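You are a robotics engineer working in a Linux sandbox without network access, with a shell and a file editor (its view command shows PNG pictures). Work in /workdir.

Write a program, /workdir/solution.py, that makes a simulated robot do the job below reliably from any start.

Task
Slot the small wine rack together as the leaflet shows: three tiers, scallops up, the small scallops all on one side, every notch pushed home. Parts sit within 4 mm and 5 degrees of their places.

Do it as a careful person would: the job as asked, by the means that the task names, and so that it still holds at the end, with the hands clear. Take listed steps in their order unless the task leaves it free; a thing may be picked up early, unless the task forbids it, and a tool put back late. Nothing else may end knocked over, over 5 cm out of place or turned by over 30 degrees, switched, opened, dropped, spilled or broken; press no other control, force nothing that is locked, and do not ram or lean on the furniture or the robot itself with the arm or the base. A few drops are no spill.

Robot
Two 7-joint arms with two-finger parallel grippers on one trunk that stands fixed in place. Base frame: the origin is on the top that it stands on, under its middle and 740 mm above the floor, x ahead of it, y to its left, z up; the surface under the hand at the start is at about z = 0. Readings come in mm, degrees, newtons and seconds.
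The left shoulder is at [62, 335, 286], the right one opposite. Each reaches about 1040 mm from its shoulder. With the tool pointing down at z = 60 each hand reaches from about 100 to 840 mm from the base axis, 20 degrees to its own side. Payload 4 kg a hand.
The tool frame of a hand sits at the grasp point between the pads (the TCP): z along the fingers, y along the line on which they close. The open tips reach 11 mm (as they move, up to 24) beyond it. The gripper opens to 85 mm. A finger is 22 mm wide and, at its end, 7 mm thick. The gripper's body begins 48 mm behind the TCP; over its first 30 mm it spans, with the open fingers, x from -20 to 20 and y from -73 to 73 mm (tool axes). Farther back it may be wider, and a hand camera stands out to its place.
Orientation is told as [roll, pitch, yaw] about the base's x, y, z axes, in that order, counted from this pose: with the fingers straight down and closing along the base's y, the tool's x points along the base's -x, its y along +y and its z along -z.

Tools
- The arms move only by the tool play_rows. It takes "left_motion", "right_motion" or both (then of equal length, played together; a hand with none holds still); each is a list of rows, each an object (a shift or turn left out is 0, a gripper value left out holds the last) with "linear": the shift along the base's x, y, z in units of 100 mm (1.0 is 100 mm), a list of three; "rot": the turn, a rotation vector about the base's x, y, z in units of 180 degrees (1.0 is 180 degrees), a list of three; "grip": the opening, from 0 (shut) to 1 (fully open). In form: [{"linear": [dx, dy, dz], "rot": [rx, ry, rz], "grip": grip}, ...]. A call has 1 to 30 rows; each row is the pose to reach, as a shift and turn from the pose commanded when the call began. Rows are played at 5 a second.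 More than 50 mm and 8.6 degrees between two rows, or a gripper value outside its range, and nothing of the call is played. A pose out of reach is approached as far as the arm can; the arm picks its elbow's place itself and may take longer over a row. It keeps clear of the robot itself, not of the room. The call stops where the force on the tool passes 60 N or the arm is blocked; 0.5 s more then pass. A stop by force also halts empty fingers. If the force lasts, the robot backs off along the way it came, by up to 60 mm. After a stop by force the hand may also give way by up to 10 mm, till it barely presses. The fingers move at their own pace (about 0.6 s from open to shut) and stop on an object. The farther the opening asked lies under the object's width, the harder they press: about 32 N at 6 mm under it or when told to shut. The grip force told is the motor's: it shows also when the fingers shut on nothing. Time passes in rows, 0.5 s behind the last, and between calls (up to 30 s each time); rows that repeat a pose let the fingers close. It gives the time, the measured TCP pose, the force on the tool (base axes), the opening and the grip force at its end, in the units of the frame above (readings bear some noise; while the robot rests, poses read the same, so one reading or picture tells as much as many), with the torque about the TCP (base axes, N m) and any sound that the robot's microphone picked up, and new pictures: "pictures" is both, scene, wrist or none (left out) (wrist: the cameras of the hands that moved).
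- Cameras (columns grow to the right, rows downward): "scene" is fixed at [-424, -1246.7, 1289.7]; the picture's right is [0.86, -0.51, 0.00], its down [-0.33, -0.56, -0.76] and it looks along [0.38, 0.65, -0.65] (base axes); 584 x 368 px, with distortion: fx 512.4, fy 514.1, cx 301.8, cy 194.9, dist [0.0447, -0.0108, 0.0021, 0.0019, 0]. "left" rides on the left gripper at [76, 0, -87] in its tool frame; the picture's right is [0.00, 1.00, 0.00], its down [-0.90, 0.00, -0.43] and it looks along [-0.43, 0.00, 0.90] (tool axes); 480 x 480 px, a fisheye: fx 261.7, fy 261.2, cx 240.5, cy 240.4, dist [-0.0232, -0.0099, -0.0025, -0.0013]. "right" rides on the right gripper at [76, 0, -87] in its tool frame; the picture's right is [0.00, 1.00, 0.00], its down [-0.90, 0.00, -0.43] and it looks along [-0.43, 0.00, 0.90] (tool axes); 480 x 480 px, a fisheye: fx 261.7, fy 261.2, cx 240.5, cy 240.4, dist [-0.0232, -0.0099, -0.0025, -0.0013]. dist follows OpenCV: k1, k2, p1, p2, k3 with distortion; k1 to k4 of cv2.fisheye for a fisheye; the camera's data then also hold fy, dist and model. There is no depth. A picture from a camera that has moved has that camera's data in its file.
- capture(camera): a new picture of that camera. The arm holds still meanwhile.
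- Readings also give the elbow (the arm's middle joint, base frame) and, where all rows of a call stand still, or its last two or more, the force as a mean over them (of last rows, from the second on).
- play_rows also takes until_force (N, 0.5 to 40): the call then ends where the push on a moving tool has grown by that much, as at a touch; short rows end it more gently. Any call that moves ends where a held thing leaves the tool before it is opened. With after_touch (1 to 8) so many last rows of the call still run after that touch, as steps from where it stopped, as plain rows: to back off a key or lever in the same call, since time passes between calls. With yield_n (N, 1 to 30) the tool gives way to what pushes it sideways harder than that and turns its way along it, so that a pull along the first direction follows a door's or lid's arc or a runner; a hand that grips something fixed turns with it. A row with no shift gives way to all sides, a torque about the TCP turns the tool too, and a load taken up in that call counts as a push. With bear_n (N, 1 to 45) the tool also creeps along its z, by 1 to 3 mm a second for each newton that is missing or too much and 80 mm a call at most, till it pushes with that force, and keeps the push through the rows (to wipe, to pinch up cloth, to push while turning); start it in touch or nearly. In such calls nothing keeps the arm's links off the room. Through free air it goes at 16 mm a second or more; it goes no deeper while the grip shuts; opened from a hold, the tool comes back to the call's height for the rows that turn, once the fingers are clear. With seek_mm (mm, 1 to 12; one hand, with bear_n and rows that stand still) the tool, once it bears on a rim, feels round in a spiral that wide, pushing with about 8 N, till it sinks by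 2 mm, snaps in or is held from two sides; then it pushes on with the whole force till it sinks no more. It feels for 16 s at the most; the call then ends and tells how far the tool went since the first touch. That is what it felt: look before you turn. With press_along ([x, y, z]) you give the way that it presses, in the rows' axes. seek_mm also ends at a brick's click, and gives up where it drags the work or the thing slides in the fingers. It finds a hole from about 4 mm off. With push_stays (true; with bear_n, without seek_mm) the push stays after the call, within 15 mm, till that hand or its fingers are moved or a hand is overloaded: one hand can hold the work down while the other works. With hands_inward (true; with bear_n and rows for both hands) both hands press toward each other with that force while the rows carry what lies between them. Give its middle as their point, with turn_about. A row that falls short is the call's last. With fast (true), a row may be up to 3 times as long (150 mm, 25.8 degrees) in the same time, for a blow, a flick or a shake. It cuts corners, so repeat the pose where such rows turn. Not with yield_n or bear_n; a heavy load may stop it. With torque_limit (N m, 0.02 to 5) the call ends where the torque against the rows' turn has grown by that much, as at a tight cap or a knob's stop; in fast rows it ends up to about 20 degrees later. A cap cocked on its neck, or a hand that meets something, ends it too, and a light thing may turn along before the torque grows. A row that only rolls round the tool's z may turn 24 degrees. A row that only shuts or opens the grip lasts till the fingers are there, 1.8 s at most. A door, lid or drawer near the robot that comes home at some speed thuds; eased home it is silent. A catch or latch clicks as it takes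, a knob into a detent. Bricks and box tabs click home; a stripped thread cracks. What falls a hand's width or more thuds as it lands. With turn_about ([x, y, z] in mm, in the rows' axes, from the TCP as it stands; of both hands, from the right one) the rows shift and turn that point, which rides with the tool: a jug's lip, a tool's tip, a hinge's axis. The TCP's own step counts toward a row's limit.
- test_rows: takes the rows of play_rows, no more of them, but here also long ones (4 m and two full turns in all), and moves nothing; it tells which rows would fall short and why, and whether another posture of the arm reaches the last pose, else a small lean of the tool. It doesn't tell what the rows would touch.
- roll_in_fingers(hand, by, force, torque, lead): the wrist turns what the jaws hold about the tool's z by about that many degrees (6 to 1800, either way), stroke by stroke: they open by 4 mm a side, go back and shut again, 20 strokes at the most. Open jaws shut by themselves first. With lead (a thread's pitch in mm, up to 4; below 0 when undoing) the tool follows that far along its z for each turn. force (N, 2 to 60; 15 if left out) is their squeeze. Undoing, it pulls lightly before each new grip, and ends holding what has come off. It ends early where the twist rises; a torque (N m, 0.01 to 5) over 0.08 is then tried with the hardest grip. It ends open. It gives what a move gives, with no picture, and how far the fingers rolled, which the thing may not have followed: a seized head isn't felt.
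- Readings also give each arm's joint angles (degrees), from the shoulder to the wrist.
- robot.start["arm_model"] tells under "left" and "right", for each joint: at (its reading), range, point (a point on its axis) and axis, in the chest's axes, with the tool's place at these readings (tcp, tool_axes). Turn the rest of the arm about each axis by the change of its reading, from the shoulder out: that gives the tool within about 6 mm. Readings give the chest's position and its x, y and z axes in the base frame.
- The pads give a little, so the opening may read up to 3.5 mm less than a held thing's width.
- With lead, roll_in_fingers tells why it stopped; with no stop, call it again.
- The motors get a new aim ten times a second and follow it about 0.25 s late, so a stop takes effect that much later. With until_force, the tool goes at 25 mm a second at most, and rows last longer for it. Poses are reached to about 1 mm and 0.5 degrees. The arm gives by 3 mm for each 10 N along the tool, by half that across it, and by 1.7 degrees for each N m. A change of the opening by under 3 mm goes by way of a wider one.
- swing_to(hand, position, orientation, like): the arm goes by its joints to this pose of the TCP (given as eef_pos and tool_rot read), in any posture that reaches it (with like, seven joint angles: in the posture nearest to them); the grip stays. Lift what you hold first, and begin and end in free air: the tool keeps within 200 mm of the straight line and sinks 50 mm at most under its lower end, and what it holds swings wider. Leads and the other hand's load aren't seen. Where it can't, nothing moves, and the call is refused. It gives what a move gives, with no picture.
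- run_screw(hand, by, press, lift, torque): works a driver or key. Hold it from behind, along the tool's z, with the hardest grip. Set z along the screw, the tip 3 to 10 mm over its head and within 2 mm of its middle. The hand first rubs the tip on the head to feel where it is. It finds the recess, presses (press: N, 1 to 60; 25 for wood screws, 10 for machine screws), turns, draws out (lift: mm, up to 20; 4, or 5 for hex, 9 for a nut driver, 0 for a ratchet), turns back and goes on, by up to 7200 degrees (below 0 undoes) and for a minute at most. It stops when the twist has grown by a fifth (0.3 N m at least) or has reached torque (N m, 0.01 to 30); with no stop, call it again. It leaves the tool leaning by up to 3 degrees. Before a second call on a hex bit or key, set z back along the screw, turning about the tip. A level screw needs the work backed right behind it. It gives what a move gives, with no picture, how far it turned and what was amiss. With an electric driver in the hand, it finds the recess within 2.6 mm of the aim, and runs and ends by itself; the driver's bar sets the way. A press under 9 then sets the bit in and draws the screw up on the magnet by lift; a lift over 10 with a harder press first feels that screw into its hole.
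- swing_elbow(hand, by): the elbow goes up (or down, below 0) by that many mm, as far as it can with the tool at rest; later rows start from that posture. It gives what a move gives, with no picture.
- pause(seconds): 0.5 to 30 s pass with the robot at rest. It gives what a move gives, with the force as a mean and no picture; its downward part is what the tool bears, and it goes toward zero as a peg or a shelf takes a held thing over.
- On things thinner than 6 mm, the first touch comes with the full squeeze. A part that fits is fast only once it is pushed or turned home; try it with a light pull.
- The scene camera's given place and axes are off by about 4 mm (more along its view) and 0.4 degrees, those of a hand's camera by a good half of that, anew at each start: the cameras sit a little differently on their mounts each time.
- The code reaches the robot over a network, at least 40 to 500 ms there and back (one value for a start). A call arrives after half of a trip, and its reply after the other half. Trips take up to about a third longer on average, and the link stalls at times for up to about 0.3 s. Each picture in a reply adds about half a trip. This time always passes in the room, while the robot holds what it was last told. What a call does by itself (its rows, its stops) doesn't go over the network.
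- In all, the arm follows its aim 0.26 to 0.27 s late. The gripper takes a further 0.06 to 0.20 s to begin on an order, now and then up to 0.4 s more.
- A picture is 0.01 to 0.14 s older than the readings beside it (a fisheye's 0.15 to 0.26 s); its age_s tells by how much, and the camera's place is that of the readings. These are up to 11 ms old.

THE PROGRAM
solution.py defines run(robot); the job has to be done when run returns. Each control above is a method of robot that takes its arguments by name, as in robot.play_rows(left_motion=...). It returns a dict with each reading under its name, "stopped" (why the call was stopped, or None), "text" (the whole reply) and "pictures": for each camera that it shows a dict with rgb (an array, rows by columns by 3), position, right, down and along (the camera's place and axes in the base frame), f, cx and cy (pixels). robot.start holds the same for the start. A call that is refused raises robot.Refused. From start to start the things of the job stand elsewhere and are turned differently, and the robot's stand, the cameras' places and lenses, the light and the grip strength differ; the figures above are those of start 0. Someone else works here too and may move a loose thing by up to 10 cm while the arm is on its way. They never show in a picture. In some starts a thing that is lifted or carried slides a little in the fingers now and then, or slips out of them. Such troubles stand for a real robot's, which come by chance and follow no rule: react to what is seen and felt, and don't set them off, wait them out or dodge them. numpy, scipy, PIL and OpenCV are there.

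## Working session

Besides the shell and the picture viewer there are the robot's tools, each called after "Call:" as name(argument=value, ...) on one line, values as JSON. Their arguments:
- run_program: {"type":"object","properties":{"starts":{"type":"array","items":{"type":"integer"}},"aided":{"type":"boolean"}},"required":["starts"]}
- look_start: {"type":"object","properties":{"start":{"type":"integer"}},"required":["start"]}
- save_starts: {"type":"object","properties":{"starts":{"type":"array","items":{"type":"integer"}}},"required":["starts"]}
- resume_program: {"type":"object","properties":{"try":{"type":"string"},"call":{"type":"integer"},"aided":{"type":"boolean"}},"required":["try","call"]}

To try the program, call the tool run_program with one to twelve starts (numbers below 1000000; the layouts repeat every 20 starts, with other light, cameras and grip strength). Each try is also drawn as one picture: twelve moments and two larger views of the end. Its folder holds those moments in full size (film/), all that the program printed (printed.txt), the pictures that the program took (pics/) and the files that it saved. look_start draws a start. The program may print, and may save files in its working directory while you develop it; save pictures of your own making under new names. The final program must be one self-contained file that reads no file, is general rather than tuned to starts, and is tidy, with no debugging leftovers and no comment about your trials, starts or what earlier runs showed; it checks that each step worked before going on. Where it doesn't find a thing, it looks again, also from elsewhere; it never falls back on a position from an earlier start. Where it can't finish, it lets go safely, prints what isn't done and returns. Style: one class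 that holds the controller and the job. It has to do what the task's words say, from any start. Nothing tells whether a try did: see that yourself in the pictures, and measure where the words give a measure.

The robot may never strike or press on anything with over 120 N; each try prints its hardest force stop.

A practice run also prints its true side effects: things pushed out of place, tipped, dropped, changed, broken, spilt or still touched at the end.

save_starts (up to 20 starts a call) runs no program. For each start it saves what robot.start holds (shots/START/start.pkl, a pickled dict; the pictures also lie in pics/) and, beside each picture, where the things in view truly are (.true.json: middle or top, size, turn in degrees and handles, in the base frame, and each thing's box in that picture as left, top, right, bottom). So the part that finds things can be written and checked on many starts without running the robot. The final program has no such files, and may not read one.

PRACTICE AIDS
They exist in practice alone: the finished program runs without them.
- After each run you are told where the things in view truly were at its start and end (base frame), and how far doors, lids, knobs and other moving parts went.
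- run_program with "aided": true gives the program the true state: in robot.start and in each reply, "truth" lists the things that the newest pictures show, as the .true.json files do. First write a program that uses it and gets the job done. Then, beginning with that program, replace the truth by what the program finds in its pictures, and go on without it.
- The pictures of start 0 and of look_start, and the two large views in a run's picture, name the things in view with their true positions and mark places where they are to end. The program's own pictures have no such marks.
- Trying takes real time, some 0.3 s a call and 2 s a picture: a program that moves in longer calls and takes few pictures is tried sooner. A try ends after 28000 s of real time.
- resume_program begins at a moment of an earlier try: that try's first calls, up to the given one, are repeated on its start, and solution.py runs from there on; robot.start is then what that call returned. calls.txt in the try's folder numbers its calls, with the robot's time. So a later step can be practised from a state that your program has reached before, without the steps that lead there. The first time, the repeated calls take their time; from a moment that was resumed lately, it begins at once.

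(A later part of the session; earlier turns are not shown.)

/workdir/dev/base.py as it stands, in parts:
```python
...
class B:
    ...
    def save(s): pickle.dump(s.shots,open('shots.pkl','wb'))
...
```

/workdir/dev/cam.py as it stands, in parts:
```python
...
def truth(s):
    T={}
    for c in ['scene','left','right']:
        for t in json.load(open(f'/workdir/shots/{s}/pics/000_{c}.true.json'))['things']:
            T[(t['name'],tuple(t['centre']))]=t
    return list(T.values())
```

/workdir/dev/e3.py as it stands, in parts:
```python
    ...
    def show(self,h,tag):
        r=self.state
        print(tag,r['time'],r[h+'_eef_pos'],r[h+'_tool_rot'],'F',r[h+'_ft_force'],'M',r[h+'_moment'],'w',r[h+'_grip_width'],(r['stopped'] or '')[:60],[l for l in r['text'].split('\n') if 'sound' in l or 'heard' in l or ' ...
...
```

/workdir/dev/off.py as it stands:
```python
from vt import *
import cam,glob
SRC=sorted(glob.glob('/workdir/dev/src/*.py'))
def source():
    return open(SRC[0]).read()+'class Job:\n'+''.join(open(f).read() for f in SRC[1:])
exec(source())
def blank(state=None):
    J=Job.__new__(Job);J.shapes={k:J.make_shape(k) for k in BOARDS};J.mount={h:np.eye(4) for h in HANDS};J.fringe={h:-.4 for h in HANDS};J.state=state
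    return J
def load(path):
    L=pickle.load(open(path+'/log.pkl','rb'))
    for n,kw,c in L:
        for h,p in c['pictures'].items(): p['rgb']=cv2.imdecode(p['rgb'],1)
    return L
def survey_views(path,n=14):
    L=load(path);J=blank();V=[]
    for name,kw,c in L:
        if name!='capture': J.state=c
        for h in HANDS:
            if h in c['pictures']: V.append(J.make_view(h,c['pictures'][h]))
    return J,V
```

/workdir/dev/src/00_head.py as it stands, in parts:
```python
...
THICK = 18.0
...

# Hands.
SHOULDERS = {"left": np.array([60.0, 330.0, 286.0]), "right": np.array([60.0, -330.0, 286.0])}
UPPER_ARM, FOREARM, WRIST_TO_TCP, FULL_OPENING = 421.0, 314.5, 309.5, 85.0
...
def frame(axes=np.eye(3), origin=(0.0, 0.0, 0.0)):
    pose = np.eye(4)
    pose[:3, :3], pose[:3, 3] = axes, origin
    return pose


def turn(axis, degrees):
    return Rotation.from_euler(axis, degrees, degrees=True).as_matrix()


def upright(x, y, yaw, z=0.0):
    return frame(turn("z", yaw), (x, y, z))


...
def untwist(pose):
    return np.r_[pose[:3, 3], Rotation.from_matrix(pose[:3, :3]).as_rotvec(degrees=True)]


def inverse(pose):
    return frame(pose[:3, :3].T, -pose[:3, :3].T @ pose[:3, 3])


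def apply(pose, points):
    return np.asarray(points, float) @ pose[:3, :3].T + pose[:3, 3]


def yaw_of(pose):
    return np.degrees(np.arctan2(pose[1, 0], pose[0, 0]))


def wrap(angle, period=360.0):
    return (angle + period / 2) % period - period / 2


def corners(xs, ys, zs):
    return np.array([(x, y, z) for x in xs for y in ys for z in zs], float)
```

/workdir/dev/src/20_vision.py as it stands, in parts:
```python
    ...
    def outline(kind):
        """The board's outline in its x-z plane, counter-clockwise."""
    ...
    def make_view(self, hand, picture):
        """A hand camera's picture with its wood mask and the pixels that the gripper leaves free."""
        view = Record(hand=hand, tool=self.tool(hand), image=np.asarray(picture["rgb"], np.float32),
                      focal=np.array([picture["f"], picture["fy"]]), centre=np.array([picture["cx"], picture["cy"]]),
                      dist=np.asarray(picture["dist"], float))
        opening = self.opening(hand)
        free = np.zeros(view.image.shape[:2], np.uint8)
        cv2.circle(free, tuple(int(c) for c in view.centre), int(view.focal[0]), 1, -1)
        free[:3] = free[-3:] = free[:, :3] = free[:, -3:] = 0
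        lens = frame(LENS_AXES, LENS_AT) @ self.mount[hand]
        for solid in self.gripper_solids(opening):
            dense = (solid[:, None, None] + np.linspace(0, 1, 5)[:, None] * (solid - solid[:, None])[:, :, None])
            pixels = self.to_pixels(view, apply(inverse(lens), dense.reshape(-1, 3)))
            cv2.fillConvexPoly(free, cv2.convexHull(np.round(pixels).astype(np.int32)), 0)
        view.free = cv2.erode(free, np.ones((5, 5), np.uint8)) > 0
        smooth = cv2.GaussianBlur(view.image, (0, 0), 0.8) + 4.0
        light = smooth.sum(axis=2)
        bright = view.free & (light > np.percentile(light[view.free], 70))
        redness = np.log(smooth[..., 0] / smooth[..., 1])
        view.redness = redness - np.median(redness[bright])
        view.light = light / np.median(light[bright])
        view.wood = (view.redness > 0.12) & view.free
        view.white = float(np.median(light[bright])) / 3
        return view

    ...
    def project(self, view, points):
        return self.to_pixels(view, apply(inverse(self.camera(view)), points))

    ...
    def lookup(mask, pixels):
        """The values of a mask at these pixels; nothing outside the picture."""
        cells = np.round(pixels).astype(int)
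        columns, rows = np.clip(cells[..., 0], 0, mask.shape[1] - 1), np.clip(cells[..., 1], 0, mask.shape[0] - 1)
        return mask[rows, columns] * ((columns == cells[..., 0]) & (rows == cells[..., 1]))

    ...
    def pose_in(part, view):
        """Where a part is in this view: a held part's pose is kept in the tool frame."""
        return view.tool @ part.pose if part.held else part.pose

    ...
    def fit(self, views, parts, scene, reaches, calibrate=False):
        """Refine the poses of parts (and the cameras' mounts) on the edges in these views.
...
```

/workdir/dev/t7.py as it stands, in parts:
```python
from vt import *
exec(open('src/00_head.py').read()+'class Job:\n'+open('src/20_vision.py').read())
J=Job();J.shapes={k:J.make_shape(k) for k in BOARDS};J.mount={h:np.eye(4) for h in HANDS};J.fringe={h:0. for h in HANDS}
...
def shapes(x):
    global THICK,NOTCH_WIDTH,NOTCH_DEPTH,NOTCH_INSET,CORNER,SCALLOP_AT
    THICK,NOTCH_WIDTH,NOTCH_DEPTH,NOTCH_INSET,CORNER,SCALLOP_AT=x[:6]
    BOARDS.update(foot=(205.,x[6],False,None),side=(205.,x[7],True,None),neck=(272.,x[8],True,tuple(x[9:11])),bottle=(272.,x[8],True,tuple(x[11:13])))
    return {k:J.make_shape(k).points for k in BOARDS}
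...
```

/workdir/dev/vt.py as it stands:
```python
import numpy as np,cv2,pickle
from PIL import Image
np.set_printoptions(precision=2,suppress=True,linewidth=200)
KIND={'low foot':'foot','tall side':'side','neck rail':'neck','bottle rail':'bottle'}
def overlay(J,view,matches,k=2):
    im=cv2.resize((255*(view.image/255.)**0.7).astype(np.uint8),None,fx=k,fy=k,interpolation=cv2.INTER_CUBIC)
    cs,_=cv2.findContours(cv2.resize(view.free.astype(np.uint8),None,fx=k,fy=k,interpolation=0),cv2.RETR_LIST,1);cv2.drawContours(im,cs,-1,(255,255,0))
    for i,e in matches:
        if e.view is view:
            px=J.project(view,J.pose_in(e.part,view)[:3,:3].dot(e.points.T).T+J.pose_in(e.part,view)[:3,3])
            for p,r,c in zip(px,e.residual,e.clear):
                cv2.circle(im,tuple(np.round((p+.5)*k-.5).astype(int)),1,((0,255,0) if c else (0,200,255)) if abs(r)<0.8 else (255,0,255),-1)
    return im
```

```bash
cd /workdir/dev; cat >> off.py <<'EOF'

def rundir(s): return (glob.glob(f'/workdir/runs/00[67]_start{s}'))[0]
def true_parts(s):
    return [Record(kind=KIND[t['name']],pose=upright(*t['centre'][:2],t['yaw']),held=False,give=np.array([9,9,.01,.001,.001,5])) for t in cam.truth(s%20) if t['name'] in KIND]
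def render(J,v,P):
    m=np.zeros((480,480),np.uint8)
    for p in P:
        ring=J.outline(p.kind);d=[]
        for a,b in zip(ring,np.roll(ring,-1,0)):
            n=max(1,int(np.linalg.norm(b-a)/8));d+=[a+(b-a)*k/n for k in range(n)]
        d=np.array(d)
        A,B=[J.project(v,apply(J.pose_in(p,v),np.c_[d[:,0],0*d[:,0]+y,d[:,1]])) for y in(-9,9)]
        for q in(A,B): cv2.fillPoly(m,[np.round(q*8).astype(np.int32)],1,shift=3)
        for i in range(len(d)): cv2.fillConvexPoly(m,np.round(np.array([A[i-1],A[i],B[i],B[i-1]])*8).astype(np.int32),1,shift=3)
    return m>0
EOF
cat > t10.py <<'EOF'
from off import *
for s in range(20):
    J,V=survey_views(rundir(s));P=true_parts(s);a=[];b=[]
    tl=[t for t in cam.truth(s) if t['name']=='leaflet'][0]
    for v in V[-10:]:
        m=render(J,v,P).astype(np.uint8)
        i=(cv2.erode(m,np.ones((5,5)))>0)&v.free;o=(cv2.dilate(m,np.ones((13,13)))>0)&~(cv2.dilate(m,np.ones((7,7)))>0)&v.free
        a.append(np.c_[v.redness[i],v.light[i]]);b.append(np.c_[v.redness[o],v.light[o]])
    a=np.vstack(a);b=np.vstack(b)
    print(s,'wood red',np.percentile(a[:,0],[.2,1,5,20,50]),'light',np.percentile(a[:,1],[5,50,95,99.5]),'| table red',np.percentile(b[:,0],[50,90,97,99]),'light',np.percentile(b[:,1],[1,5,50]),'white',round(V[-1].white),round(V[-2].white))
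EOF
python t10.py
```

```text
0 wood red [0.01 0.02 0.06 0.15 0.27] light [0.14 0.33 0.67 0.86] | table red [0.   0.02 0.05 0.1 ] light [0.31 0.42 0.81] white 219 214
1 wood red [0.05 0.06 0.1  0.18 0.29] light [0.13 0.34 0.67 0.86] | table red [0.01 0.02 0.03 0.03] light [0.35 0.47 0.8 ] white 224 220
2 wood red [0.04 0.06 0.1  0.19 0.29] light [0.16 0.32 0.65 0.85] | table red [0.   0.01 0.02 0.03] light [0.37 0.48 0.8 ] white 202 197
3 wood red [0.04 0.06 0.1  0.19 0.3 ] light [0.17 0.32 0.61 0.82] | table red [0.01 0.02 0.04 0.05] light [0.36 0.45 0.78] white 159 169
4 wood red [0.06 0.08 0.11 0.2  0.3 ] light [0.2  0.33 0.64 0.85] | table red [0.   0.02 0.03 0.03] light [0.41 0.53 0.82] white 176 179
5 wood red [0.02 0.04 0.09 0.17 0.28] light [0.19 0.33 0.66 0.87] | table red [0.01 0.02 0.03 0.05] light [0.39 0.49 0.83] white 201 181
6 wood red [0.   0.02 0.08 0.18 0.29] light [0.14 0.32 0.65 0.85] | table red [0.01 0.02 0.05 0.08] light [0.31 0.43 0.77] white 177 171
7 wood red [0.06 0.08 0.11 0.19 0.3 ] light [0.17 0.32 0.63 0.84] | table red [0.   0.02 0.03 0.03] light [0.4  0.52 0.8 ] white 198 184
8 wood red [0.01 0.04 0.1  0.2  0.3 ] light [0.19 0.34 0.65 0.96] | table red [0.01 0.03 0.04 0.06] light [0.38 0.46 0.79] white 182 169
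9 wood red [0.05 0.07 0.11 0.19 0.29] light [0.18 0.34 0.63 0.84] | table red [0.01 0.03 0.04 0.05] light [0.4  0.48 0.79] white 251 178
10 wood red [0.04 0.06 0.1  0.2  0.3 ] light [0.12 0.32 0.62 0.84] | table red [0.   0.02 0.03 0.05] light [0.34 0.45 0.8 ] white 184 173
11 wood red [0.03 0.07 0.11 0.18 0.28] light [0.2  0.34 0.64 0.81] | table red [0.01 0.02 0.03 0.04] light [0.38 0.52 0.82] white 208 236
12 wood red [0.02 0.06 0.1  0.18 0.27] light [0.2  0.32 0.65 0.84] | table red [0.   0.02 0.02 0.04] light [0.4  0.51 0.81] white 176 171
13 wood red [0.02 0.06 0.09 0.19 0.3 ] light [0.14 0.32 0.64 0.85] | table red [0.   0.01 0.02 0.04] light [0.35 0.47 0.8 ] white 182 190
14 wood red [0.06 0.08 0.11 0.19 0.3 ] light [0.15 0.33 0.65 0.85] | table red [0.   0.02 0.03 0.04] light [0.39 0.48 0.82] white 219 214
15 wood red [0.04 0.07 0.12 0.21 0.31] light [0.16 0.32 0.62 0.86] | table red [0.01 0.02 0.03 0.04] light [0.36 0.45 0.8 ] white 182 195
16 wood red [0.02 0.06 0.1  0.19 0.29] light [0.18 0.32 0.6  0.83] | table red [0.01 0.02 0.03 0.04] light [0.39 0.53 0.79] white 225 237
17 wood red [0.03 0.06 0.1  0.19 0.29] light [0.14 0.32 0.64 0.84] | table red [0.   0.01 0.02 0.03] light [0.36 0.53 0.83] white 212 216
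18 wood red [0.05 0.07 0.11 0.2  0.3 ] light [0.17 0.32 0.57 0.78] | table red [0.   0.02 0.03 0.06] light [0.32 0.46 0.81] white 182 190
19 wood red [0.03 0.05 0.1  0.19 0.29] light [0.2  0.33 0.66 0.89] | table red [0.   0.02 0.02 0.03] light [0.41 0.49 0.8 ] white 202 210
```

```bash
cd /workdir/dev; python - <<'EOF'
import re
p='src/20_vision.py';s=open(p).read()
s=s.replace("""        bright = view.free & (light > np.percentile(light[view.free], 70))
""","""        unclipped = view.free & (smooth.max(axis=2) < 252)
        bright = unclipped & (light > np.percentile(light[unclipped], 70))
""")
s=s.replace("view.wood = (view.redness > 0.12) & view.free","view.wood = (view.redness > 0.065) & (view.light < 0.95) & view.free")
open(p,'w').write(s)
EOF
cat > t11.py <<'EOF'
from off import *
import sys
rows=[]
for s in map(int,sys.argv[1:]):
    J,V=survey_views(rundir(s))
    xs,ys=np.arange(700,-80,-3.),np.arange(820,-780,-3.)
    out=[]
    for z in(17,36,85):
        G=corners(xs,ys,(z,)).reshape(len(xs),len(ys),3);n=0;w=0
        for v in V:
            px=J.project(v,G);n=n+J.lookup(v.free,px);w=w+J.lookup(v.wood,px)*1
        im=np.clip(255-(n-w)*90,0,255).astype(np.uint8);im=np.dstack([im,im*(n>1),im*(n>0)]).astype(np.uint8);im[n==0]=(0,0,90)
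        out.append(im)
    rows.append(np.hstack(out))
Image.fromarray(np.vstack(rows)).save('../view/a.png')
EOF
python t11.py 0 6 12 14 18
```

```text
(no output)
```

View /workdir/view/a.png

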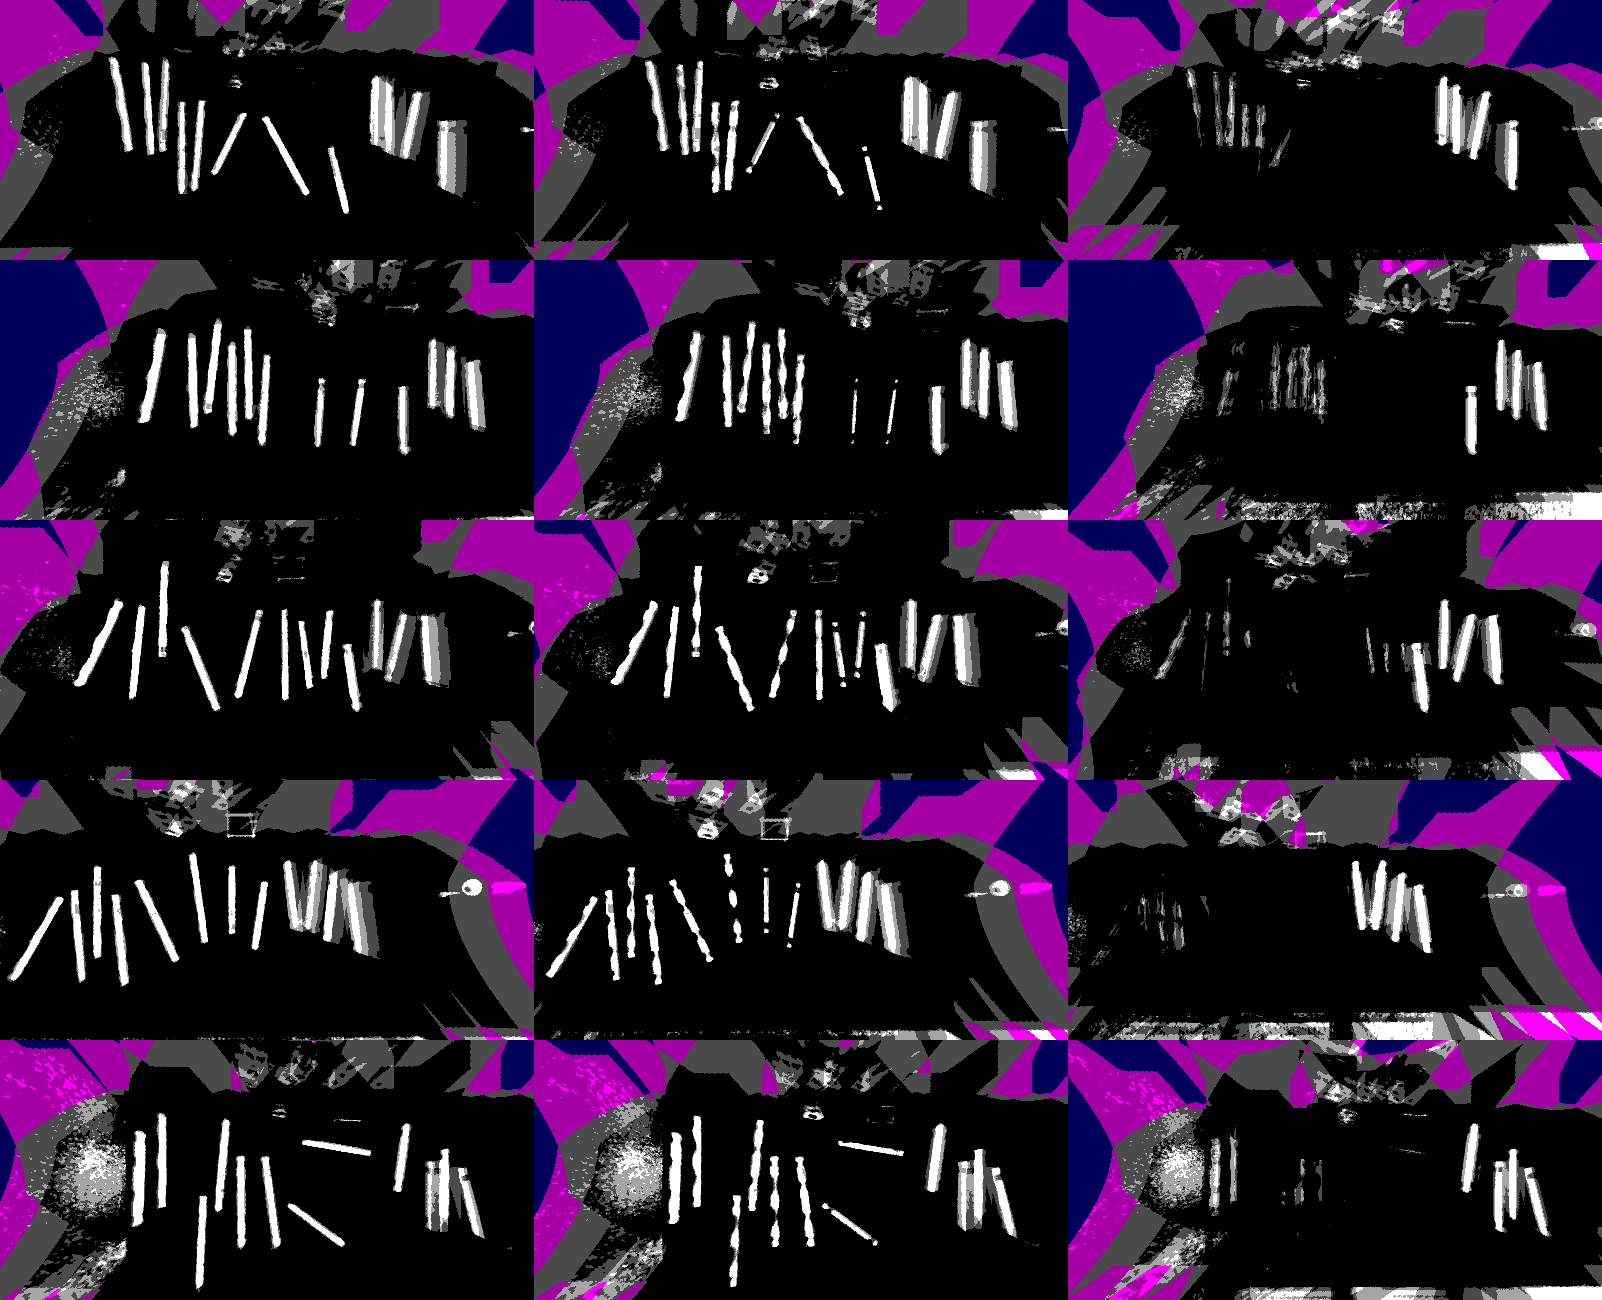

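```bash
cd /workdir/dev; cat > t12.py <<'EOF'
from off import *
rows=[]
for s in(0,12,17):
    J,V=survey_views(rundir(s))
    t=[t for t in cam.truth(s) if t['name']=='leaflet'][0];X=upright(*t['centre'][:2],t['yaw']+90)
    us,ss=np.arange(240,-240,-1.),np.arange(310,-10,-1.);a=np.radians(27)
    G=apply(X,np.stack(np.broadcast_arrays(-96.5+ss[:,None]*np.sin(a),us[None],ss[:,None]*np.cos(a)),-1));acc=0;n=0;w=0
    for v in V:
        px=J.project(v,G);f=J.lookup(v.free,px);acc=acc+f*J.lookup(v.light,px);n=n+f;w=w+J.lookup(v.wood,px)*1
    ims=[np.clip(acc/np.maximum(n,1)*255,0,255).astype(np.uint8),(w/np.maximum(n,1)*255).astype(np.uint8),np.clip(n*25,0,255).astype(np.uint8)]
    for im in ims: im[10::20,0::20]=160
    rows.append(np.hstack(ims))
Image.fromarray(np.vstack(rows)).save('../view/a.png')
EOF
python t12.py
```

```text
(no output)
```

View /workdir/view/a.png

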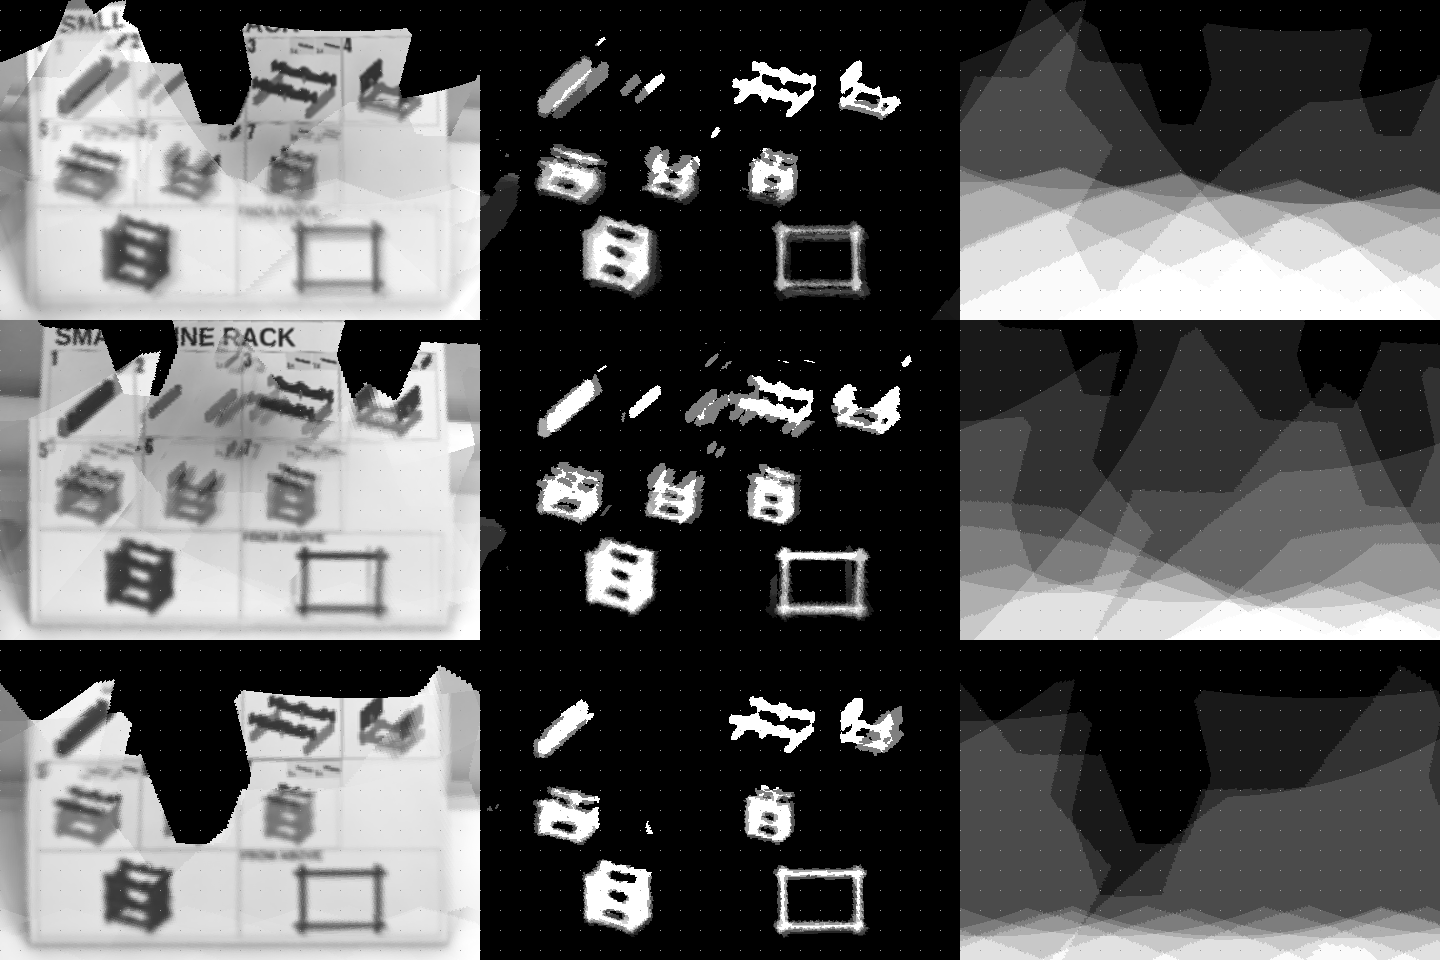

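```bash
cd /workdir/dev; python - <<'EOF'
p='src/00_head.py';s=open(p).read()
s=s.replace("""
# Hands.""","""STOCK = ["side"] * 4 + ["neck"] * 3 + ["bottle"] * 3 + ["foot"] * 2
STANDING_GIVE = np.array([9.0, 9.0, 0.01, 0.001, 0.001, 5.0])

# The table, and the leaflet that leans on it.  Drawings: from and to across the sheet, from and to up its slope.
TABLE_WIDTH, TABLE_BACK, TABLE_FRONT, GRID = 1200.0, -70.0, 700.0, 3.0
SHEET_WIDTH, SHEET_HEIGHT, SHEET_LEAN, SHEET_DEPTH = 420.0, 297.0, 27.0, 193.0
DRAWINGS = [(70, 133, 25, 88), (-145, -55, 18, 28), (-145, -55, 73, 83), (-65, -55, 18, 83), (-145, -135, 18, 83),
            (120, 182, 110, 160), (22, 72, 110, 160), (-76, -28, 110, 160)]

# Hands.""")
open(p,'w').write(s)
EOF
cat > src/35_find.py <<'EOF'

    def layer(self, views, z):
        """For each cell of a level grid over the table: how many views see it, and how many of them see wood."""
        xs, ys = np.arange(TABLE_BACK, TABLE_FRONT, GRID), self.table_left + np.arange(-TABLE_WIDTH - 20, 30, GRID)
        points = corners(xs, ys, (z,)).reshape(len(xs), len(ys), 3)
        seen, wood = np.zeros((2, len(xs), len(ys)), np.float32)
        for view in views:
            cover = self.lookup(view.free + np.uint8(view.wood), self.project(view, points))
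            seen += cover > 0
            wood += cover > 1
        return Record(points=points, seen=seen, wood=wood)

    def solid_layer(self, views, z):
        """Cells that no view sees through."""
        layer = self.layer(views, z)
        layer.values = np.clip(1 - (layer.seen - layer.wood) / 2.5, 0, 1) * np.minimum(layer.wood / 2, 1)
        return layer

    @staticmethod
    def scan(layers, patterns, yaws, count):
        """The best places (score, pose) for patterns of weighted points, one pattern for each layer."""
        half = int(max(np.linalg.norm(points, axis=1).max() for points, _ in patterns) / GRID) + 2
        best, best_yaw = np.full((2,) + layers[0].values.shape, -1.0)
        for yaw in yaws:
            score = 0
            for layer, (points, weights) in zip(layers, patterns):
                cells = np.round(points @ turn("z", yaw)[:2, :2].T / GRID).astype(int) + half
                kernel = np.zeros((2 * half + 1, 2 * half + 1), np.float32)
                np.add.at(kernel, tuple(cells.T), weights)
                score = score + cv2.filter2D(layer.values, -1, kernel, borderType=cv2.BORDER_CONSTANT)
            best_yaw[score > best] = yaw
            best = np.maximum(best, score)
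        places = []
        for _ in range(count):
            cell = np.unravel_index(best.argmax(), best.shape)
            pose = upright(*layers[0].points[cell][:2], best_yaw[cell])
            places.append((best[cell], pose))
            local = np.abs(apply(inverse(pose), layers[0].points))
            best[(local[..., 0] < 45) & (local[..., 1] < 11)] = -1
        return places

    @staticmethod
    def bar_pattern(length, width):
        """Wood over a bar's footprint, and less of it beside the bar and beyond its ends."""
        points = corners(np.arange(-length / 2 - 20, length / 2 + 20, 1.5), np.arange(-90, 90.1, 1.5), (0,))[:, :2]
        along, across = (np.abs(points) - (length / 2, width / 2)).T
        inside = (along < -2) & (across < -2)
        beside = (along < 0) & (across > 3) & (across < 9)
        beyond = (along > 3) & (across < -2)
        weights = inside / inside.sum() - 0.35 * beside / beside.sum() - 0.2 * beyond / beyond.sum()
        return points[weights != 0], weights[weights != 0]

    def find_leaflet(self, views):
        """The pose of the middle of the sheet's lower edge, found by its drawings; None if they don't show."""
        across, layers, patterns = np.arange(-SHEET_WIDTH / 2, SHEET_WIDTH / 2, 1.5), [], []
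        for slope in (23, 40, 60, 78, 120, 145):
            layer = self.layer(views, slope * np.cos(np.radians(SHEET_LEAN)))
            layer.values = layer.wood / np.maximum(layer.seen, 1)
            inked = sum((across > a) & (across < b) for a, b, low, high in DRAWINGS if low < slope < high) > 0
            points = np.c_[np.full(len(across), slope * np.sin(np.radians(SHEET_LEAN))), across]
            layers.append(layer)
            patterns.append((points, (inked / inked.sum() - ~inked / (~inked).sum()) / 6))
        (score, pose), = self.scan(layers, patterns, np.arange(-15, 15.1, 1.5), 1)
        self.leaf_score = score
        return pose if score > 0.4 else None

    def support(self, views, part):
        """The share of the part's body that these views show as wood."""
        seen = wood = 0
        for view in views:
            pixels = self.project(view, apply(self.pose_in(part, view), self.shapes[part.kind].body))
            seen += self.lookup(view.free, pixels).sum()
            wood += self.lookup(view.wood, pixels).sum()
        return wood / max(seen, 1)

    def overlaps(self, part, others):
        """Whether the part would run through one of the others."""
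        points = apply(part.pose, self.shapes[part.kind].body)
        for other in others:
            shape, local = self.shapes[other.kind], apply(inverse(other.pose), points)
            if ((local > shape.low - (0, 5, 0)) & (local < shape.high + (0, 5, 0))).all(axis=1).mean() > 0.04:
                return True
        return False

    def find_parts(self, views, kinds, known):
        """Standing parts of these kinds, apart from the known ones: bars of solid cells, tested on their edges."""
        found = []
        for group, z in ((("side",), 92), (("neck", "bottle"), 17), (("foot",), 17)):
            wanted = [kind for kind in kinds if kind in group]
            if not wanted:
                continue
            pattern = self.bar_pattern(self.shapes[group[0]].length, THICK)
            places = self.scan([self.solid_layer(views, z)], [pattern], np.arange(0, 180, 2.0), 30)
            for score, pose in places:
                if not wanted or score < 0.4:
                    break
                trials = [Record(kind=kind, pose=pose, held=False, give=STANDING_GIVE) for kind in group]
                scene = known + found
                if self.overlaps(trials[0], scene):
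                    continue
                for trial in trials:
                    self.fit(views, [trial], scene + [trial], (5, 4, 3, 2))
                part = max(trials, key=lambda trial: trial.match)
                part.note = (round(score, 2), [round(t.match, 2) for t in trials], round(self.support(views, part), 2))
                if part.kind in wanted and part.match > 0.3 and self.support(views, part) > 0.9 and not self.overlaps(part, scene):
                    wanted.remove(part.kind)
                    found.append(part)
                else:
                    print('   reject', part.kind, part.pose[:2, 3], part.note)
        return found
EOF
sed -i 's/    return np.array(\[(x, y, z) for x in xs for y in ys for z in zs\], float)/    return np.stack(np.meshgrid(xs, ys, zs, indexing="ij"), axis=-1).reshape(-1, 3).astype(float)/' src/00_head.py
cat > t13.py <<'EOF'
from off import *
import sys,time,re
for s in map(int,sys.argv[1:]):
    J,V=survey_views(rundir(s));J.table_left=float(open(rundir(s)+'/printed.txt').read().split()[0]);T=true_parts(s)
    t0=time.time();X=J.find_leaflet(V);t1=time.time()
    t=[t for t in cam.truth(s) if t['name']=='leaflet'][0];L=upright(*t['centre'][:2],t['yaw']+90)@frame(origin=(-96.5,0,0))
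    P=J.find_parts(V,STOCK,[]);t2=time.time()
    J.fit(V,P,P,(3,2,2),calibrate=True)
    print(s,'leaf',round(J.leaf_score,2),None if X is None else untwist(inverse(L)@X)[[0,1,5]],'n',len(P),'time',round(t1-t0,1),round(t2-t1,1),round(time.time()-t2,1))
    E=[]
    for p in P:
        q=min(T,key=lambda q:np.linalg.norm((q.pose-p.pose)[:3,3]));e=(inverse(q.pose)@p.pose);e=np.r_[e[:2,3],wrap(yaw_of(e),180)];E.append(e)
        if q.kind!=p.kind or max(abs(e))>2.0 or p.match<.55: print('   BAD',p.kind,q.kind,e,p.note,round(p.match,2))
    print('    max err',np.abs(E).max(0),'min first',min(max(p.note[1]) for p in P),'min final',round(min(p.match for p in P),2),'min supp',min(p.note[2] for p in P),'min gap',round(min(abs(p.note[1][0]-p.note[1][1]) for p in P if len(p.note[1])>1),2),'min score',min(p.note[0] for p in P))
EOF
export OMP_NUM_THREADS=1 OPENBLAS_NUM_THREADS=1; (python t13.py 0 1 2 3 4 5 6 7 8 9 > /tmp/a.txt 2>&1 & python t13.py 10 11 12 13 14 15 16 17 18 19 > /tmp/b.txt 2>&1; wait); cat /tmp/a.txt /tmp/b.txt
```

```text
0 leaf 0.59 [ 3.51  2.57 -1.5 ] n 12 time 2.2 5.9 1.4
    max err [0.9  0.83 0.47] min first 0.42 min final 0.74 min supp 0.96 min gap 0.08 min score 0.82
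1 leaf 0.69 [ 1.33 -0.72  0.  ] n 12 time 1.6 5.8 1.4
    max err [0.38 0.55 0.49] min first 0.49 min final 0.76 min supp 0.98 min gap 0.1 min score 0.83
2 leaf 0.69 [-1.68 -2.27  2.  ] n 12 time 1.6 6.1 1.5
    max err [0.66 0.6  0.5 ] min first 0.41 min final 0.78 min supp 0.98 min gap 0.1 min score 0.82
   reject neck [296.36 384.32] (np.float64(0.96), [np.float64(0.28), np.float64(0.24)], np.float64(1.0))
   reject bottle [279.22  56.65] (np.float64(0.74), [np.float64(0.16), np.float64(0.18)], np.float64(0.77))
   reject bottle [317.96 245.72] (np.float64(0.73), [np.float64(0.15), np.float64(0.16)], np.float64(0.76))
   reject neck [262.52 382.02] (np.float64(0.73), [np.float64(0.19), np.float64(0.17)], np.float64(0.92))
   reject neck [271.55 233.62] (np.float64(0.73), [np.float64(0.22), np.float64(0.21)], np.float64(0.73))
   reject neck [344.23 389.22] (np.float64(0.71), [np.float64(0.14), np.float64(0.13)], np.float64(0.88))
   reject bottle [236.11  42.9 ] (np.float64(0.64), [np.float64(0.16), np.float64(0.17)], np.float64(0.7))
3 leaf 0.66 [-1.5 -2.1  1.5] n 11 time 1.8 8.2 1.5
    max err [0.57 0.66 0.45] min first 0.35 min final 0.76 min supp 0.99 min gap 0.04 min score 0.76
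4 leaf 0.74 [ 1.29  2.97 -1.5 ] n 12 time 1.9 6.3 1.3
    max err [0.57 0.57 0.5 ] min first 0.57 min final 0.75 min supp 0.99 min gap 0.15 min score 0.83
5 leaf 0.7 [ 1.46  1.24 -0.5 ] n 12 time 1.4 4.7 1.8
    max err [0.37 0.58 0.48] min first 0.31 min final 0.77 min supp 0.97 min gap 0.11 min score 0.85
6 leaf 0.62 [-1.55  1.89  1.  ] n 12 time 1.8 6.2 1.7
    max err [0.41 0.53 0.49] min first 0.34 min final 0.67 min supp 0.99 min gap 0.04 min score 0.82
7 leaf 0.69 [-0.6   1.21  0.5 ] n 12 time 1.8 6.3 1.7
    max err [0.51 0.64 0.5 ] min first 0.36 min final 0.81 min supp 0.99 min gap 0.1 min score 0.82
8 leaf 0.55 [-2.54 -1.79 -1.5 ] n 12 time 1.8 5.2 1.4
    max err [0.46 0.51 0.45] min first 0.35 min final 0.75 min supp 0.99 min gap 0.12 min score 0.86
9 leaf 0.65 [ 1.5  3.  -1.5] n 12 time 1.5 5.1 1.2
    max err [0.44 0.48 0.47] min first 0.38 min final 0.78 min supp 0.99 min gap 0.1 min score 0.83
10 leaf 0.75 [ 1.5  2.5 -1.5] n 12 time 1.7 6.0 1.6
    max err [0.36 0.55 0.53] min first 0.39 min final 0.81 min supp 0.98 min gap 0.12 min score 0.8
11 leaf 0.66 [0.5  0.98 0.5 ] n 12 time 1.5 5.3 1.4
    max err [0.59 0.59 0.56] min first 0.4 min final 0.72 min supp 1.0 min gap 0.02 min score 0.8
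12 leaf 0.72 [ 2.32 -0.9  -1.5 ] n 12 time 1.9 5.9 1.9
    max err [0.48 0.58 0.57] min first 0.47 min final 0.69 min supp 0.99 min gap 0.08 min score 0.83
13 leaf 0.62 [ 3.52  2.25 -0.5 ] n 12 time 1.6 5.2 1.1
    max err [0.58 0.68 0.43] min first 0.49 min final 0.79 min supp 0.98 min gap 0.13 min score 0.83
14 leaf 0.72 [-1.5  0.4 -1.5] n 12 time 1.4 6.2 1.7
    max err [0.46 0.56 0.49] min first 0.48 min final 0.79 min supp 0.98 min gap 0.11 min score 0.84
15 leaf 0.69 [ 0.5 -1.  -1.5] n 12 time 1.4 5.0 1.0
    max err [0.64 0.7  0.52] min first 0.35 min final 0.78 min supp 0.99 min gap 0.15 min score 0.82
16 leaf 0.64 [ 2.27  1.87 -1.5 ] n 12 time 1.6 5.9 1.7
    max err [0.68 0.51 0.51] min first 0.32 min final 0.79 min supp 0.98 min gap 0.01 min score 0.86
17 leaf 0.68 [1.5  0.47 0.  ] n 12 time 1.8 6.3 1.7
    max err [0.59 0.4  0.51] min first 0.32 min final 0.78 min supp 0.99 min gap 0.08 min score 0.8
18 leaf 0.77 [-2.52 -1.09  2.  ] n 12 time 1.8 6.2 1.0
    max err [0.49 0.57 0.55] min first 0.48 min final 0.77 min supp 0.97 min gap 0.08 min score 0.81
   reject neck [290.28 381.63] (np.float64(0.91), [np.float64(0.43), np.float64(0.35)], np.float64(0.99))
   reject neck [320.23 201.92] (np.float64(0.75), [np.float64(0.14), np.float64(0.14)], np.float64(0.78))
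   reject bottle [279.24 198.76] (np.float64(0.72), [np.float64(0.16), np.float64(0.18)], np.float64(0.73))
   reject neck [353.    34.72] (np.float64(0.69), [np.float64(0.21), np.float64(0.18)], np.float64(0.81))
   reject neck [334.6 379.1] (np.float64(0.68), [np.float64(0.17), np.float64(0.17)], np.float64(0.87))
   reject neck [246.54 384.17] (np.float64(0.68), [np.float64(0.19), np.float64(0.17)], np.float64(0.88))
   reject neck [368.05 205.33] (np.float64(0.58), [np.float64(0.15), np.float64(0.14)], np.float64(0.7))
19 leaf 0.69 [-0.61  1.51 -1.  ] n 11 time 1.5 6.7 1.3
   BAD neck bottle [-0.23  0.13 -0.49] (np.float64(0.93), [np.float64(0.37), np.float64(0.37)], np.float64(0.99)) 0.6
    max err [0.59 0.58 0.53] min first 0.37 min final 0.6 min supp 0.99 min gap 0.0 min score 0.86
```

```bash
cd /workdir/dev; python - <<'EOF'
p='src/35_find.py';s=open(p).read()
s=s[:s.index("    def find_parts")]+'''    @staticmethod
    def new_part(kind, pose):
        return Record(kind=kind, pose=pose, held=None, slot=None, give=STANDING_GIVE, match=0.0, expected=0)

    def find_parts(self, views, kinds, known, calibrate=False):
        """Standing parts of these kinds, apart from the known ones: bars of solid cells, tested on their edges."""
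        found = []
        for group, z in ((("side",), 92), (("bottle", "neck"), 17), (("foot",), 17)):
            count = len(found) + sum(kind in group for kind in kinds)
            if len(found) == count:
                continue
            pattern = self.bar_pattern(self.shapes[group[0]].length, THICK)
            for score, pose in self.scan([self.solid_layer(views, z)], [pattern], np.arange(0, 180, 2.0), 30):
                part, scene = self.new_part(group[0], pose), known + found
                if len(found) < count and score > 0.4 and not self.overlaps(part, scene):
                    self.fit(views, [part], scene + [part], (5, 4, 3))
                    if self.support(views, part) > 0.93 and not self.overlaps(part, scene):
                        found.append(part)
        if found:
            self.fit(views, found, known + found, (4, 3, 2), calibrate)
            self.sort_rails(views, [part for part in found if part.kind == "bottle"], kinds, known + found)
            self.fit(views, found, known + found, (3, 2, 2), calibrate)
        return [part for part in found if part.match > 0.45]

    def sort_rails(self, views, rails, kinds, scene):
        """Tell neck rails from bottle rails by which scallops fit their edges."""
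        leads = []
        for rail in rails:
            matches = []
            for rail.kind in ("neck", "bottle"):
                self.fit(views, [rail], scene, (2,))
                matches.append(rail.match)
            leads.append(matches[0] - matches[1])
        self.leads = np.sort(leads)
        necks = np.clip((np.array(leads) > 0).sum(), len(rails) - kinds.count("bottle"), kinds.count("neck"))
        for index in np.argsort(leads)[::-1][:necks]:
            rails[index].kind = "neck"
'''
open(p,'w').write(s)
s=open('t13.py').read()
s=s.replace("P=J.find_parts(V,STOCK,[]);t2=time.time()\n    J.fit(V,P,P,(3,2,2),calibrate=True)","P=J.find_parts(V,STOCK,[],True);t2=time.time()")
s=s.replace("p.note,","")
s=s[:s.index("    print('    max err'")]+"    print('    max err',np.abs(E).max(0),'min final',round(min(p.match for p in P),2),J.leads)\n"
open('t13.py','w').write(s)
EOF
export OMP_NUM_THREADS=1 OPENBLAS_NUM_THREADS=1; (python t13.py 0 1 2 3 4 5 6 7 8 9 > /tmp/a.txt 2>&1 & python t13.py 10 11 12 13 14 15 16 17 18 19 > /tmp/b.txt 2>&1; wait); cat /tmp/a.txt /tmp/b.txt; cat ../runs/006_start0/printed.txt
```

```text
0 leaf 0.59 [ 3.51  2.57 -1.5 ] n 12 time 1.9 8.6 0.0
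    max err [0.54 0.62 0.46] min final 0.79 [-0.3  -0.26 -0.25  0.23  0.24  0.25]
1 leaf 0.69 [ 1.33 -0.72  0.  ] n 12 time 1.7 7.3 0.0
    max err [0.38 0.55 0.49] min final 0.76 [-0.29 -0.25 -0.23  0.23  0.24  0.26]
2 leaf 0.69 [-1.68 -2.27  2.  ] n 12 time 1.6 7.0 0.0
    max err [0.65 0.6  0.5 ] min final 0.78 [-0.29 -0.28 -0.27  0.23  0.24  0.27]
3 leaf 0.66 [-1.5 -2.1  1.5] n 12 time 1.4 6.0 0.0
    max err [0.59 0.65 0.46] min final 0.77 [-0.26 -0.26 -0.2   0.24  0.24  0.28]
4 leaf 0.74 [ 1.29  2.97 -1.5 ] n 12 time 1.4 7.2 0.0
    max err [0.57 0.57 0.5 ] min final 0.75 [-0.28 -0.28 -0.24  0.21  0.22  0.24]
5 leaf 0.7 [ 1.46  1.24 -0.5 ] n 12 time 1.6 6.3 0.0
    max err [0.35 0.58 0.48] min final 0.78 [-0.27 -0.26 -0.24  0.22  0.23  0.28]
6 leaf 0.62 [-1.55  1.89  1.  ] n 12 time 1.4 5.8 0.0
    max err [0.42 0.49 0.48] min final 0.68 [-0.25 -0.25 -0.24  0.21  0.24  0.24]
7 leaf 0.69 [-0.6   1.21  0.5 ] n 12 time 1.3 6.2 0.0
    max err [0.52 0.64 0.5 ] min final 0.81 [-0.29 -0.25 -0.22  0.21  0.23  0.24]
8 leaf 0.55 [-2.54 -1.79 -1.5 ] n 12 time 1.5 7.3 0.0
    max err [0.46 0.51 0.45] min final 0.75 [-0.27 -0.27 -0.23  0.24  0.25  0.27]
9 leaf 0.65 [ 1.5  3.  -1.5] n 12 time 1.2 5.6 0.0
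    max err [0.45 0.48 0.47] min final 0.78 [-0.26 -0.26 -0.25  0.21  0.24  0.26]
10 leaf 0.75 [ 1.5  2.5 -1.5] n 12 time 1.9 7.9 0.0
    max err [0.37 0.56 0.53] min final 0.81 [-0.26 -0.25 -0.24  0.22  0.24  0.25]
11 leaf 0.66 [0.5  0.98 0.5 ] n 12 time 1.7 7.7 0.0
    max err [0.59 0.59 0.56] min final 0.72 [-0.27 -0.26 -0.22  0.2   0.2   0.26]
12 leaf 0.72 [ 2.32 -0.9  -1.5 ] n 12 time 1.7 8.0 0.0
    max err [0.48 0.58 0.57] min final 0.69 [-0.27 -0.27 -0.23  0.17  0.2   0.23]
13 leaf 0.62 [ 3.52  2.25 -0.5 ] n 12 time 1.6 7.0 0.0
    max err [0.59 0.68 0.43] min final 0.79 [-0.29 -0.25 -0.24  0.22  0.24  0.26]
14 leaf 0.72 [-1.5  0.4 -1.5] n 12 time 1.3 6.5 0.0
    max err [0.46 0.56 0.49] min final 0.79 [-0.29 -0.25 -0.19  0.23  0.23  0.24]
15 leaf 0.69 [ 0.5 -1.  -1.5] n 12 time 1.5 6.4 0.0
    max err [0.65 0.71 0.52] min final 0.78 [-0.27 -0.25 -0.24  0.24  0.25  0.26]
16 leaf 0.64 [ 2.27  1.87 -1.5 ] n 12 time 1.3 6.1 0.0
    max err [0.69 0.52 0.51] min final 0.79 [-0.27 -0.25 -0.2   0.24  0.25  0.26]
17 leaf 0.68 [1.5  0.47 0.  ] n 12 time 1.5 6.4 0.0
    max err [0.6  0.41 0.51] min final 0.78 [-0.27 -0.26 -0.26  0.22  0.23  0.23]
18 leaf 0.77 [-2.52 -1.09  2.  ] n 12 time 1.6 7.1 0.0
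    max err [0.49 0.57 0.55] min final 0.77 [-0.29 -0.23 -0.21  0.23  0.25  0.26]
19 leaf 0.69 [-0.61  1.51 -1.  ] n 12 time 1.6 6.1 0.0
    max err [0.6  0.58 0.53] min final 0.76 [-0.26 -0.24 -0.23  0.23  0.23  0.25]
540.7 16.6
still [0, 0, 0, 0, 0, 0] moved [-0.   0.1 -0.2 -0.   0.1 -0. ] err [-0.1 -0.6  0.6  0.  -0.1  0.2]
still [0, 0, 0, 0, 0, 0] moved [0. 0. 0. 0. 0. 0.] err [-0.1 -0.6  0.6  0.  -0.1  0.2]
still [0, 0, 0, 0, 0, 0] moved [0. 0. 0. 0. 0. 0.] err [-0.1 -0.6  0.6  0.  -0.1  0.2]
small [0.4, 0, 0, 0, 0, 0] moved [0. 0. 0. 0. 0. 0.] err [-0.1 -0.6  0.6  0.  -0.1  0.2]
small [0.4, 0, 0, 0, 0, 0] moved [0. 0. 0. 0. 0. 0.] err [-0.1 -0.6  0.6  0.  -0.1  0.2]
small [0.4, 0, 0, 0, 0, 0] moved [0.9 0.5 0.1 0.  0.  0. ] err [ 0.8 -0.1  0.7  0.  -0.1  0.2]
small [-0.4, 0, 0, 0, 0, 0] moved [-0.   0.  -0.1  0.   0.   0. ] err [ 0.8 -0.1  0.6  0.  -0.1  0.2]
small [-0.4, 0, 0, 0, 0, 0] moved [-0.9 -0.2  0.1  0.   0.   0. ] err [-0.1 -0.3  0.7  0.  -0.1  0.2]
small [-0.4, 0, 0, 0, 0, 0] moved [ 0.1 -0.  -0.   0.   0.   0. ] err [ 0.  -0.3  0.7  0.  -0.1  0.2]
small [0, 0.4, 0, 0, 0, 0] moved [-0.5  0.7 -1.2  0.   0.   0. ] err [-0.5  0.4 -0.5  0.  -0.1  0.2]
small [0, 0.4, 0, 0, 0, 0] moved [ 0.1 -0.1  0.1  0.   0.   0. ] err [-0.4  0.3 -0.4  0.  -0.1  0.2]
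small [0, 0.4, 0, 0, 0, 0] moved [0.7 0.5 1.2 0.  0.  0. ] err [ 0.3  0.8  0.8  0.  -0.1  0.2]
small [0, -0.4, 0, 0, 0, 0] moved [-0.5 -0.4 -0.3  0.   0.   0. ] err [-0.2  0.4  0.5  0.  -0.1  0.2]
small [0, -0.4, 0, 0, 0, 0] moved [ 0.1  0.1 -0.   0.   0.   0. ] err [-0.1  0.5  0.5  0.  -0.1  0.2]
small [0, -0.4, 0, 0, 0, 0] moved [-0.21 -1.4  -0.2   0.    0.    0.  ] err [-0.3 -0.9  0.3  0.  -0.1  0.2]
small [0, 0, 0, 0, 0, 0.15] moved [ 0.   0.1 -0.   0.   0.   0. ] err [-0.3 -0.8  0.3  0.  -0.1  0.2]
small [0, 0, 0, 0, 0, 0.15] moved [0. 0. 0. 0. 0. 0.] err [-0.3 -0.8  0.3  0.  -0.1  0.2]
small [0, 0, 0, 0, 0, 0.15] moved [0.  0.  0.1 0.  0.  0.5] err [-0.3 -0.8  0.4  0.  -0.1  0.7]
small [0, 0, 0, 0, 0, -0.15] moved [-0.   0.  -0.1  0.   0.   0. ] err [-0.3 -0.8  0.3  0.  -0.1  0.7]
small [0, 0, 0, 0, 0, -0.15] moved [ 0.   0.   0.1 -0.   0.  -0.5] err [-0.3 -0.8  0.4  0.  -0.1  0.2]
small [0, 0, 0, 0, 0, -0.15] moved [0. 0. 0. 0. 0. 0.] err [-0.3 -0.8  0.4  0.  -0.1  0.2]
down [0, 0, 6, 0, 0, 0] moved [ 0.01 -0.1   5.6   0.    0.    0.  ] err [-0.3 -0.9  6.   0.  -0.1  0.2]
down [0, 0, 6, 0, 0, 0] moved [-0.09  0.    6.2   0.   -0.1   0.  ] err [-0.4 -0.9 12.2  0.  -0.2  0.2]
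down [0, 0, 6, 0, 0, 0] moved [ 0.52  0.5   5.3  -0.    0.1  -0.  ] err [ 0.1 -0.4 17.5  0.  -0.1  0.2]
down [0, 0, 6, 0, 0, 0] moved [ 0.01 -0.2   7.1   0.    0.    0.  ] err [ 0.1 -0.6 24.6  0.  -0.1  0.2]
still [0, 0, 0, 0, 0, 0] moved [-0.   0.  -0.2  0.   0.   0. ] err [ 0.1 -0.6 24.4  0.  -0.1  0.2]
```

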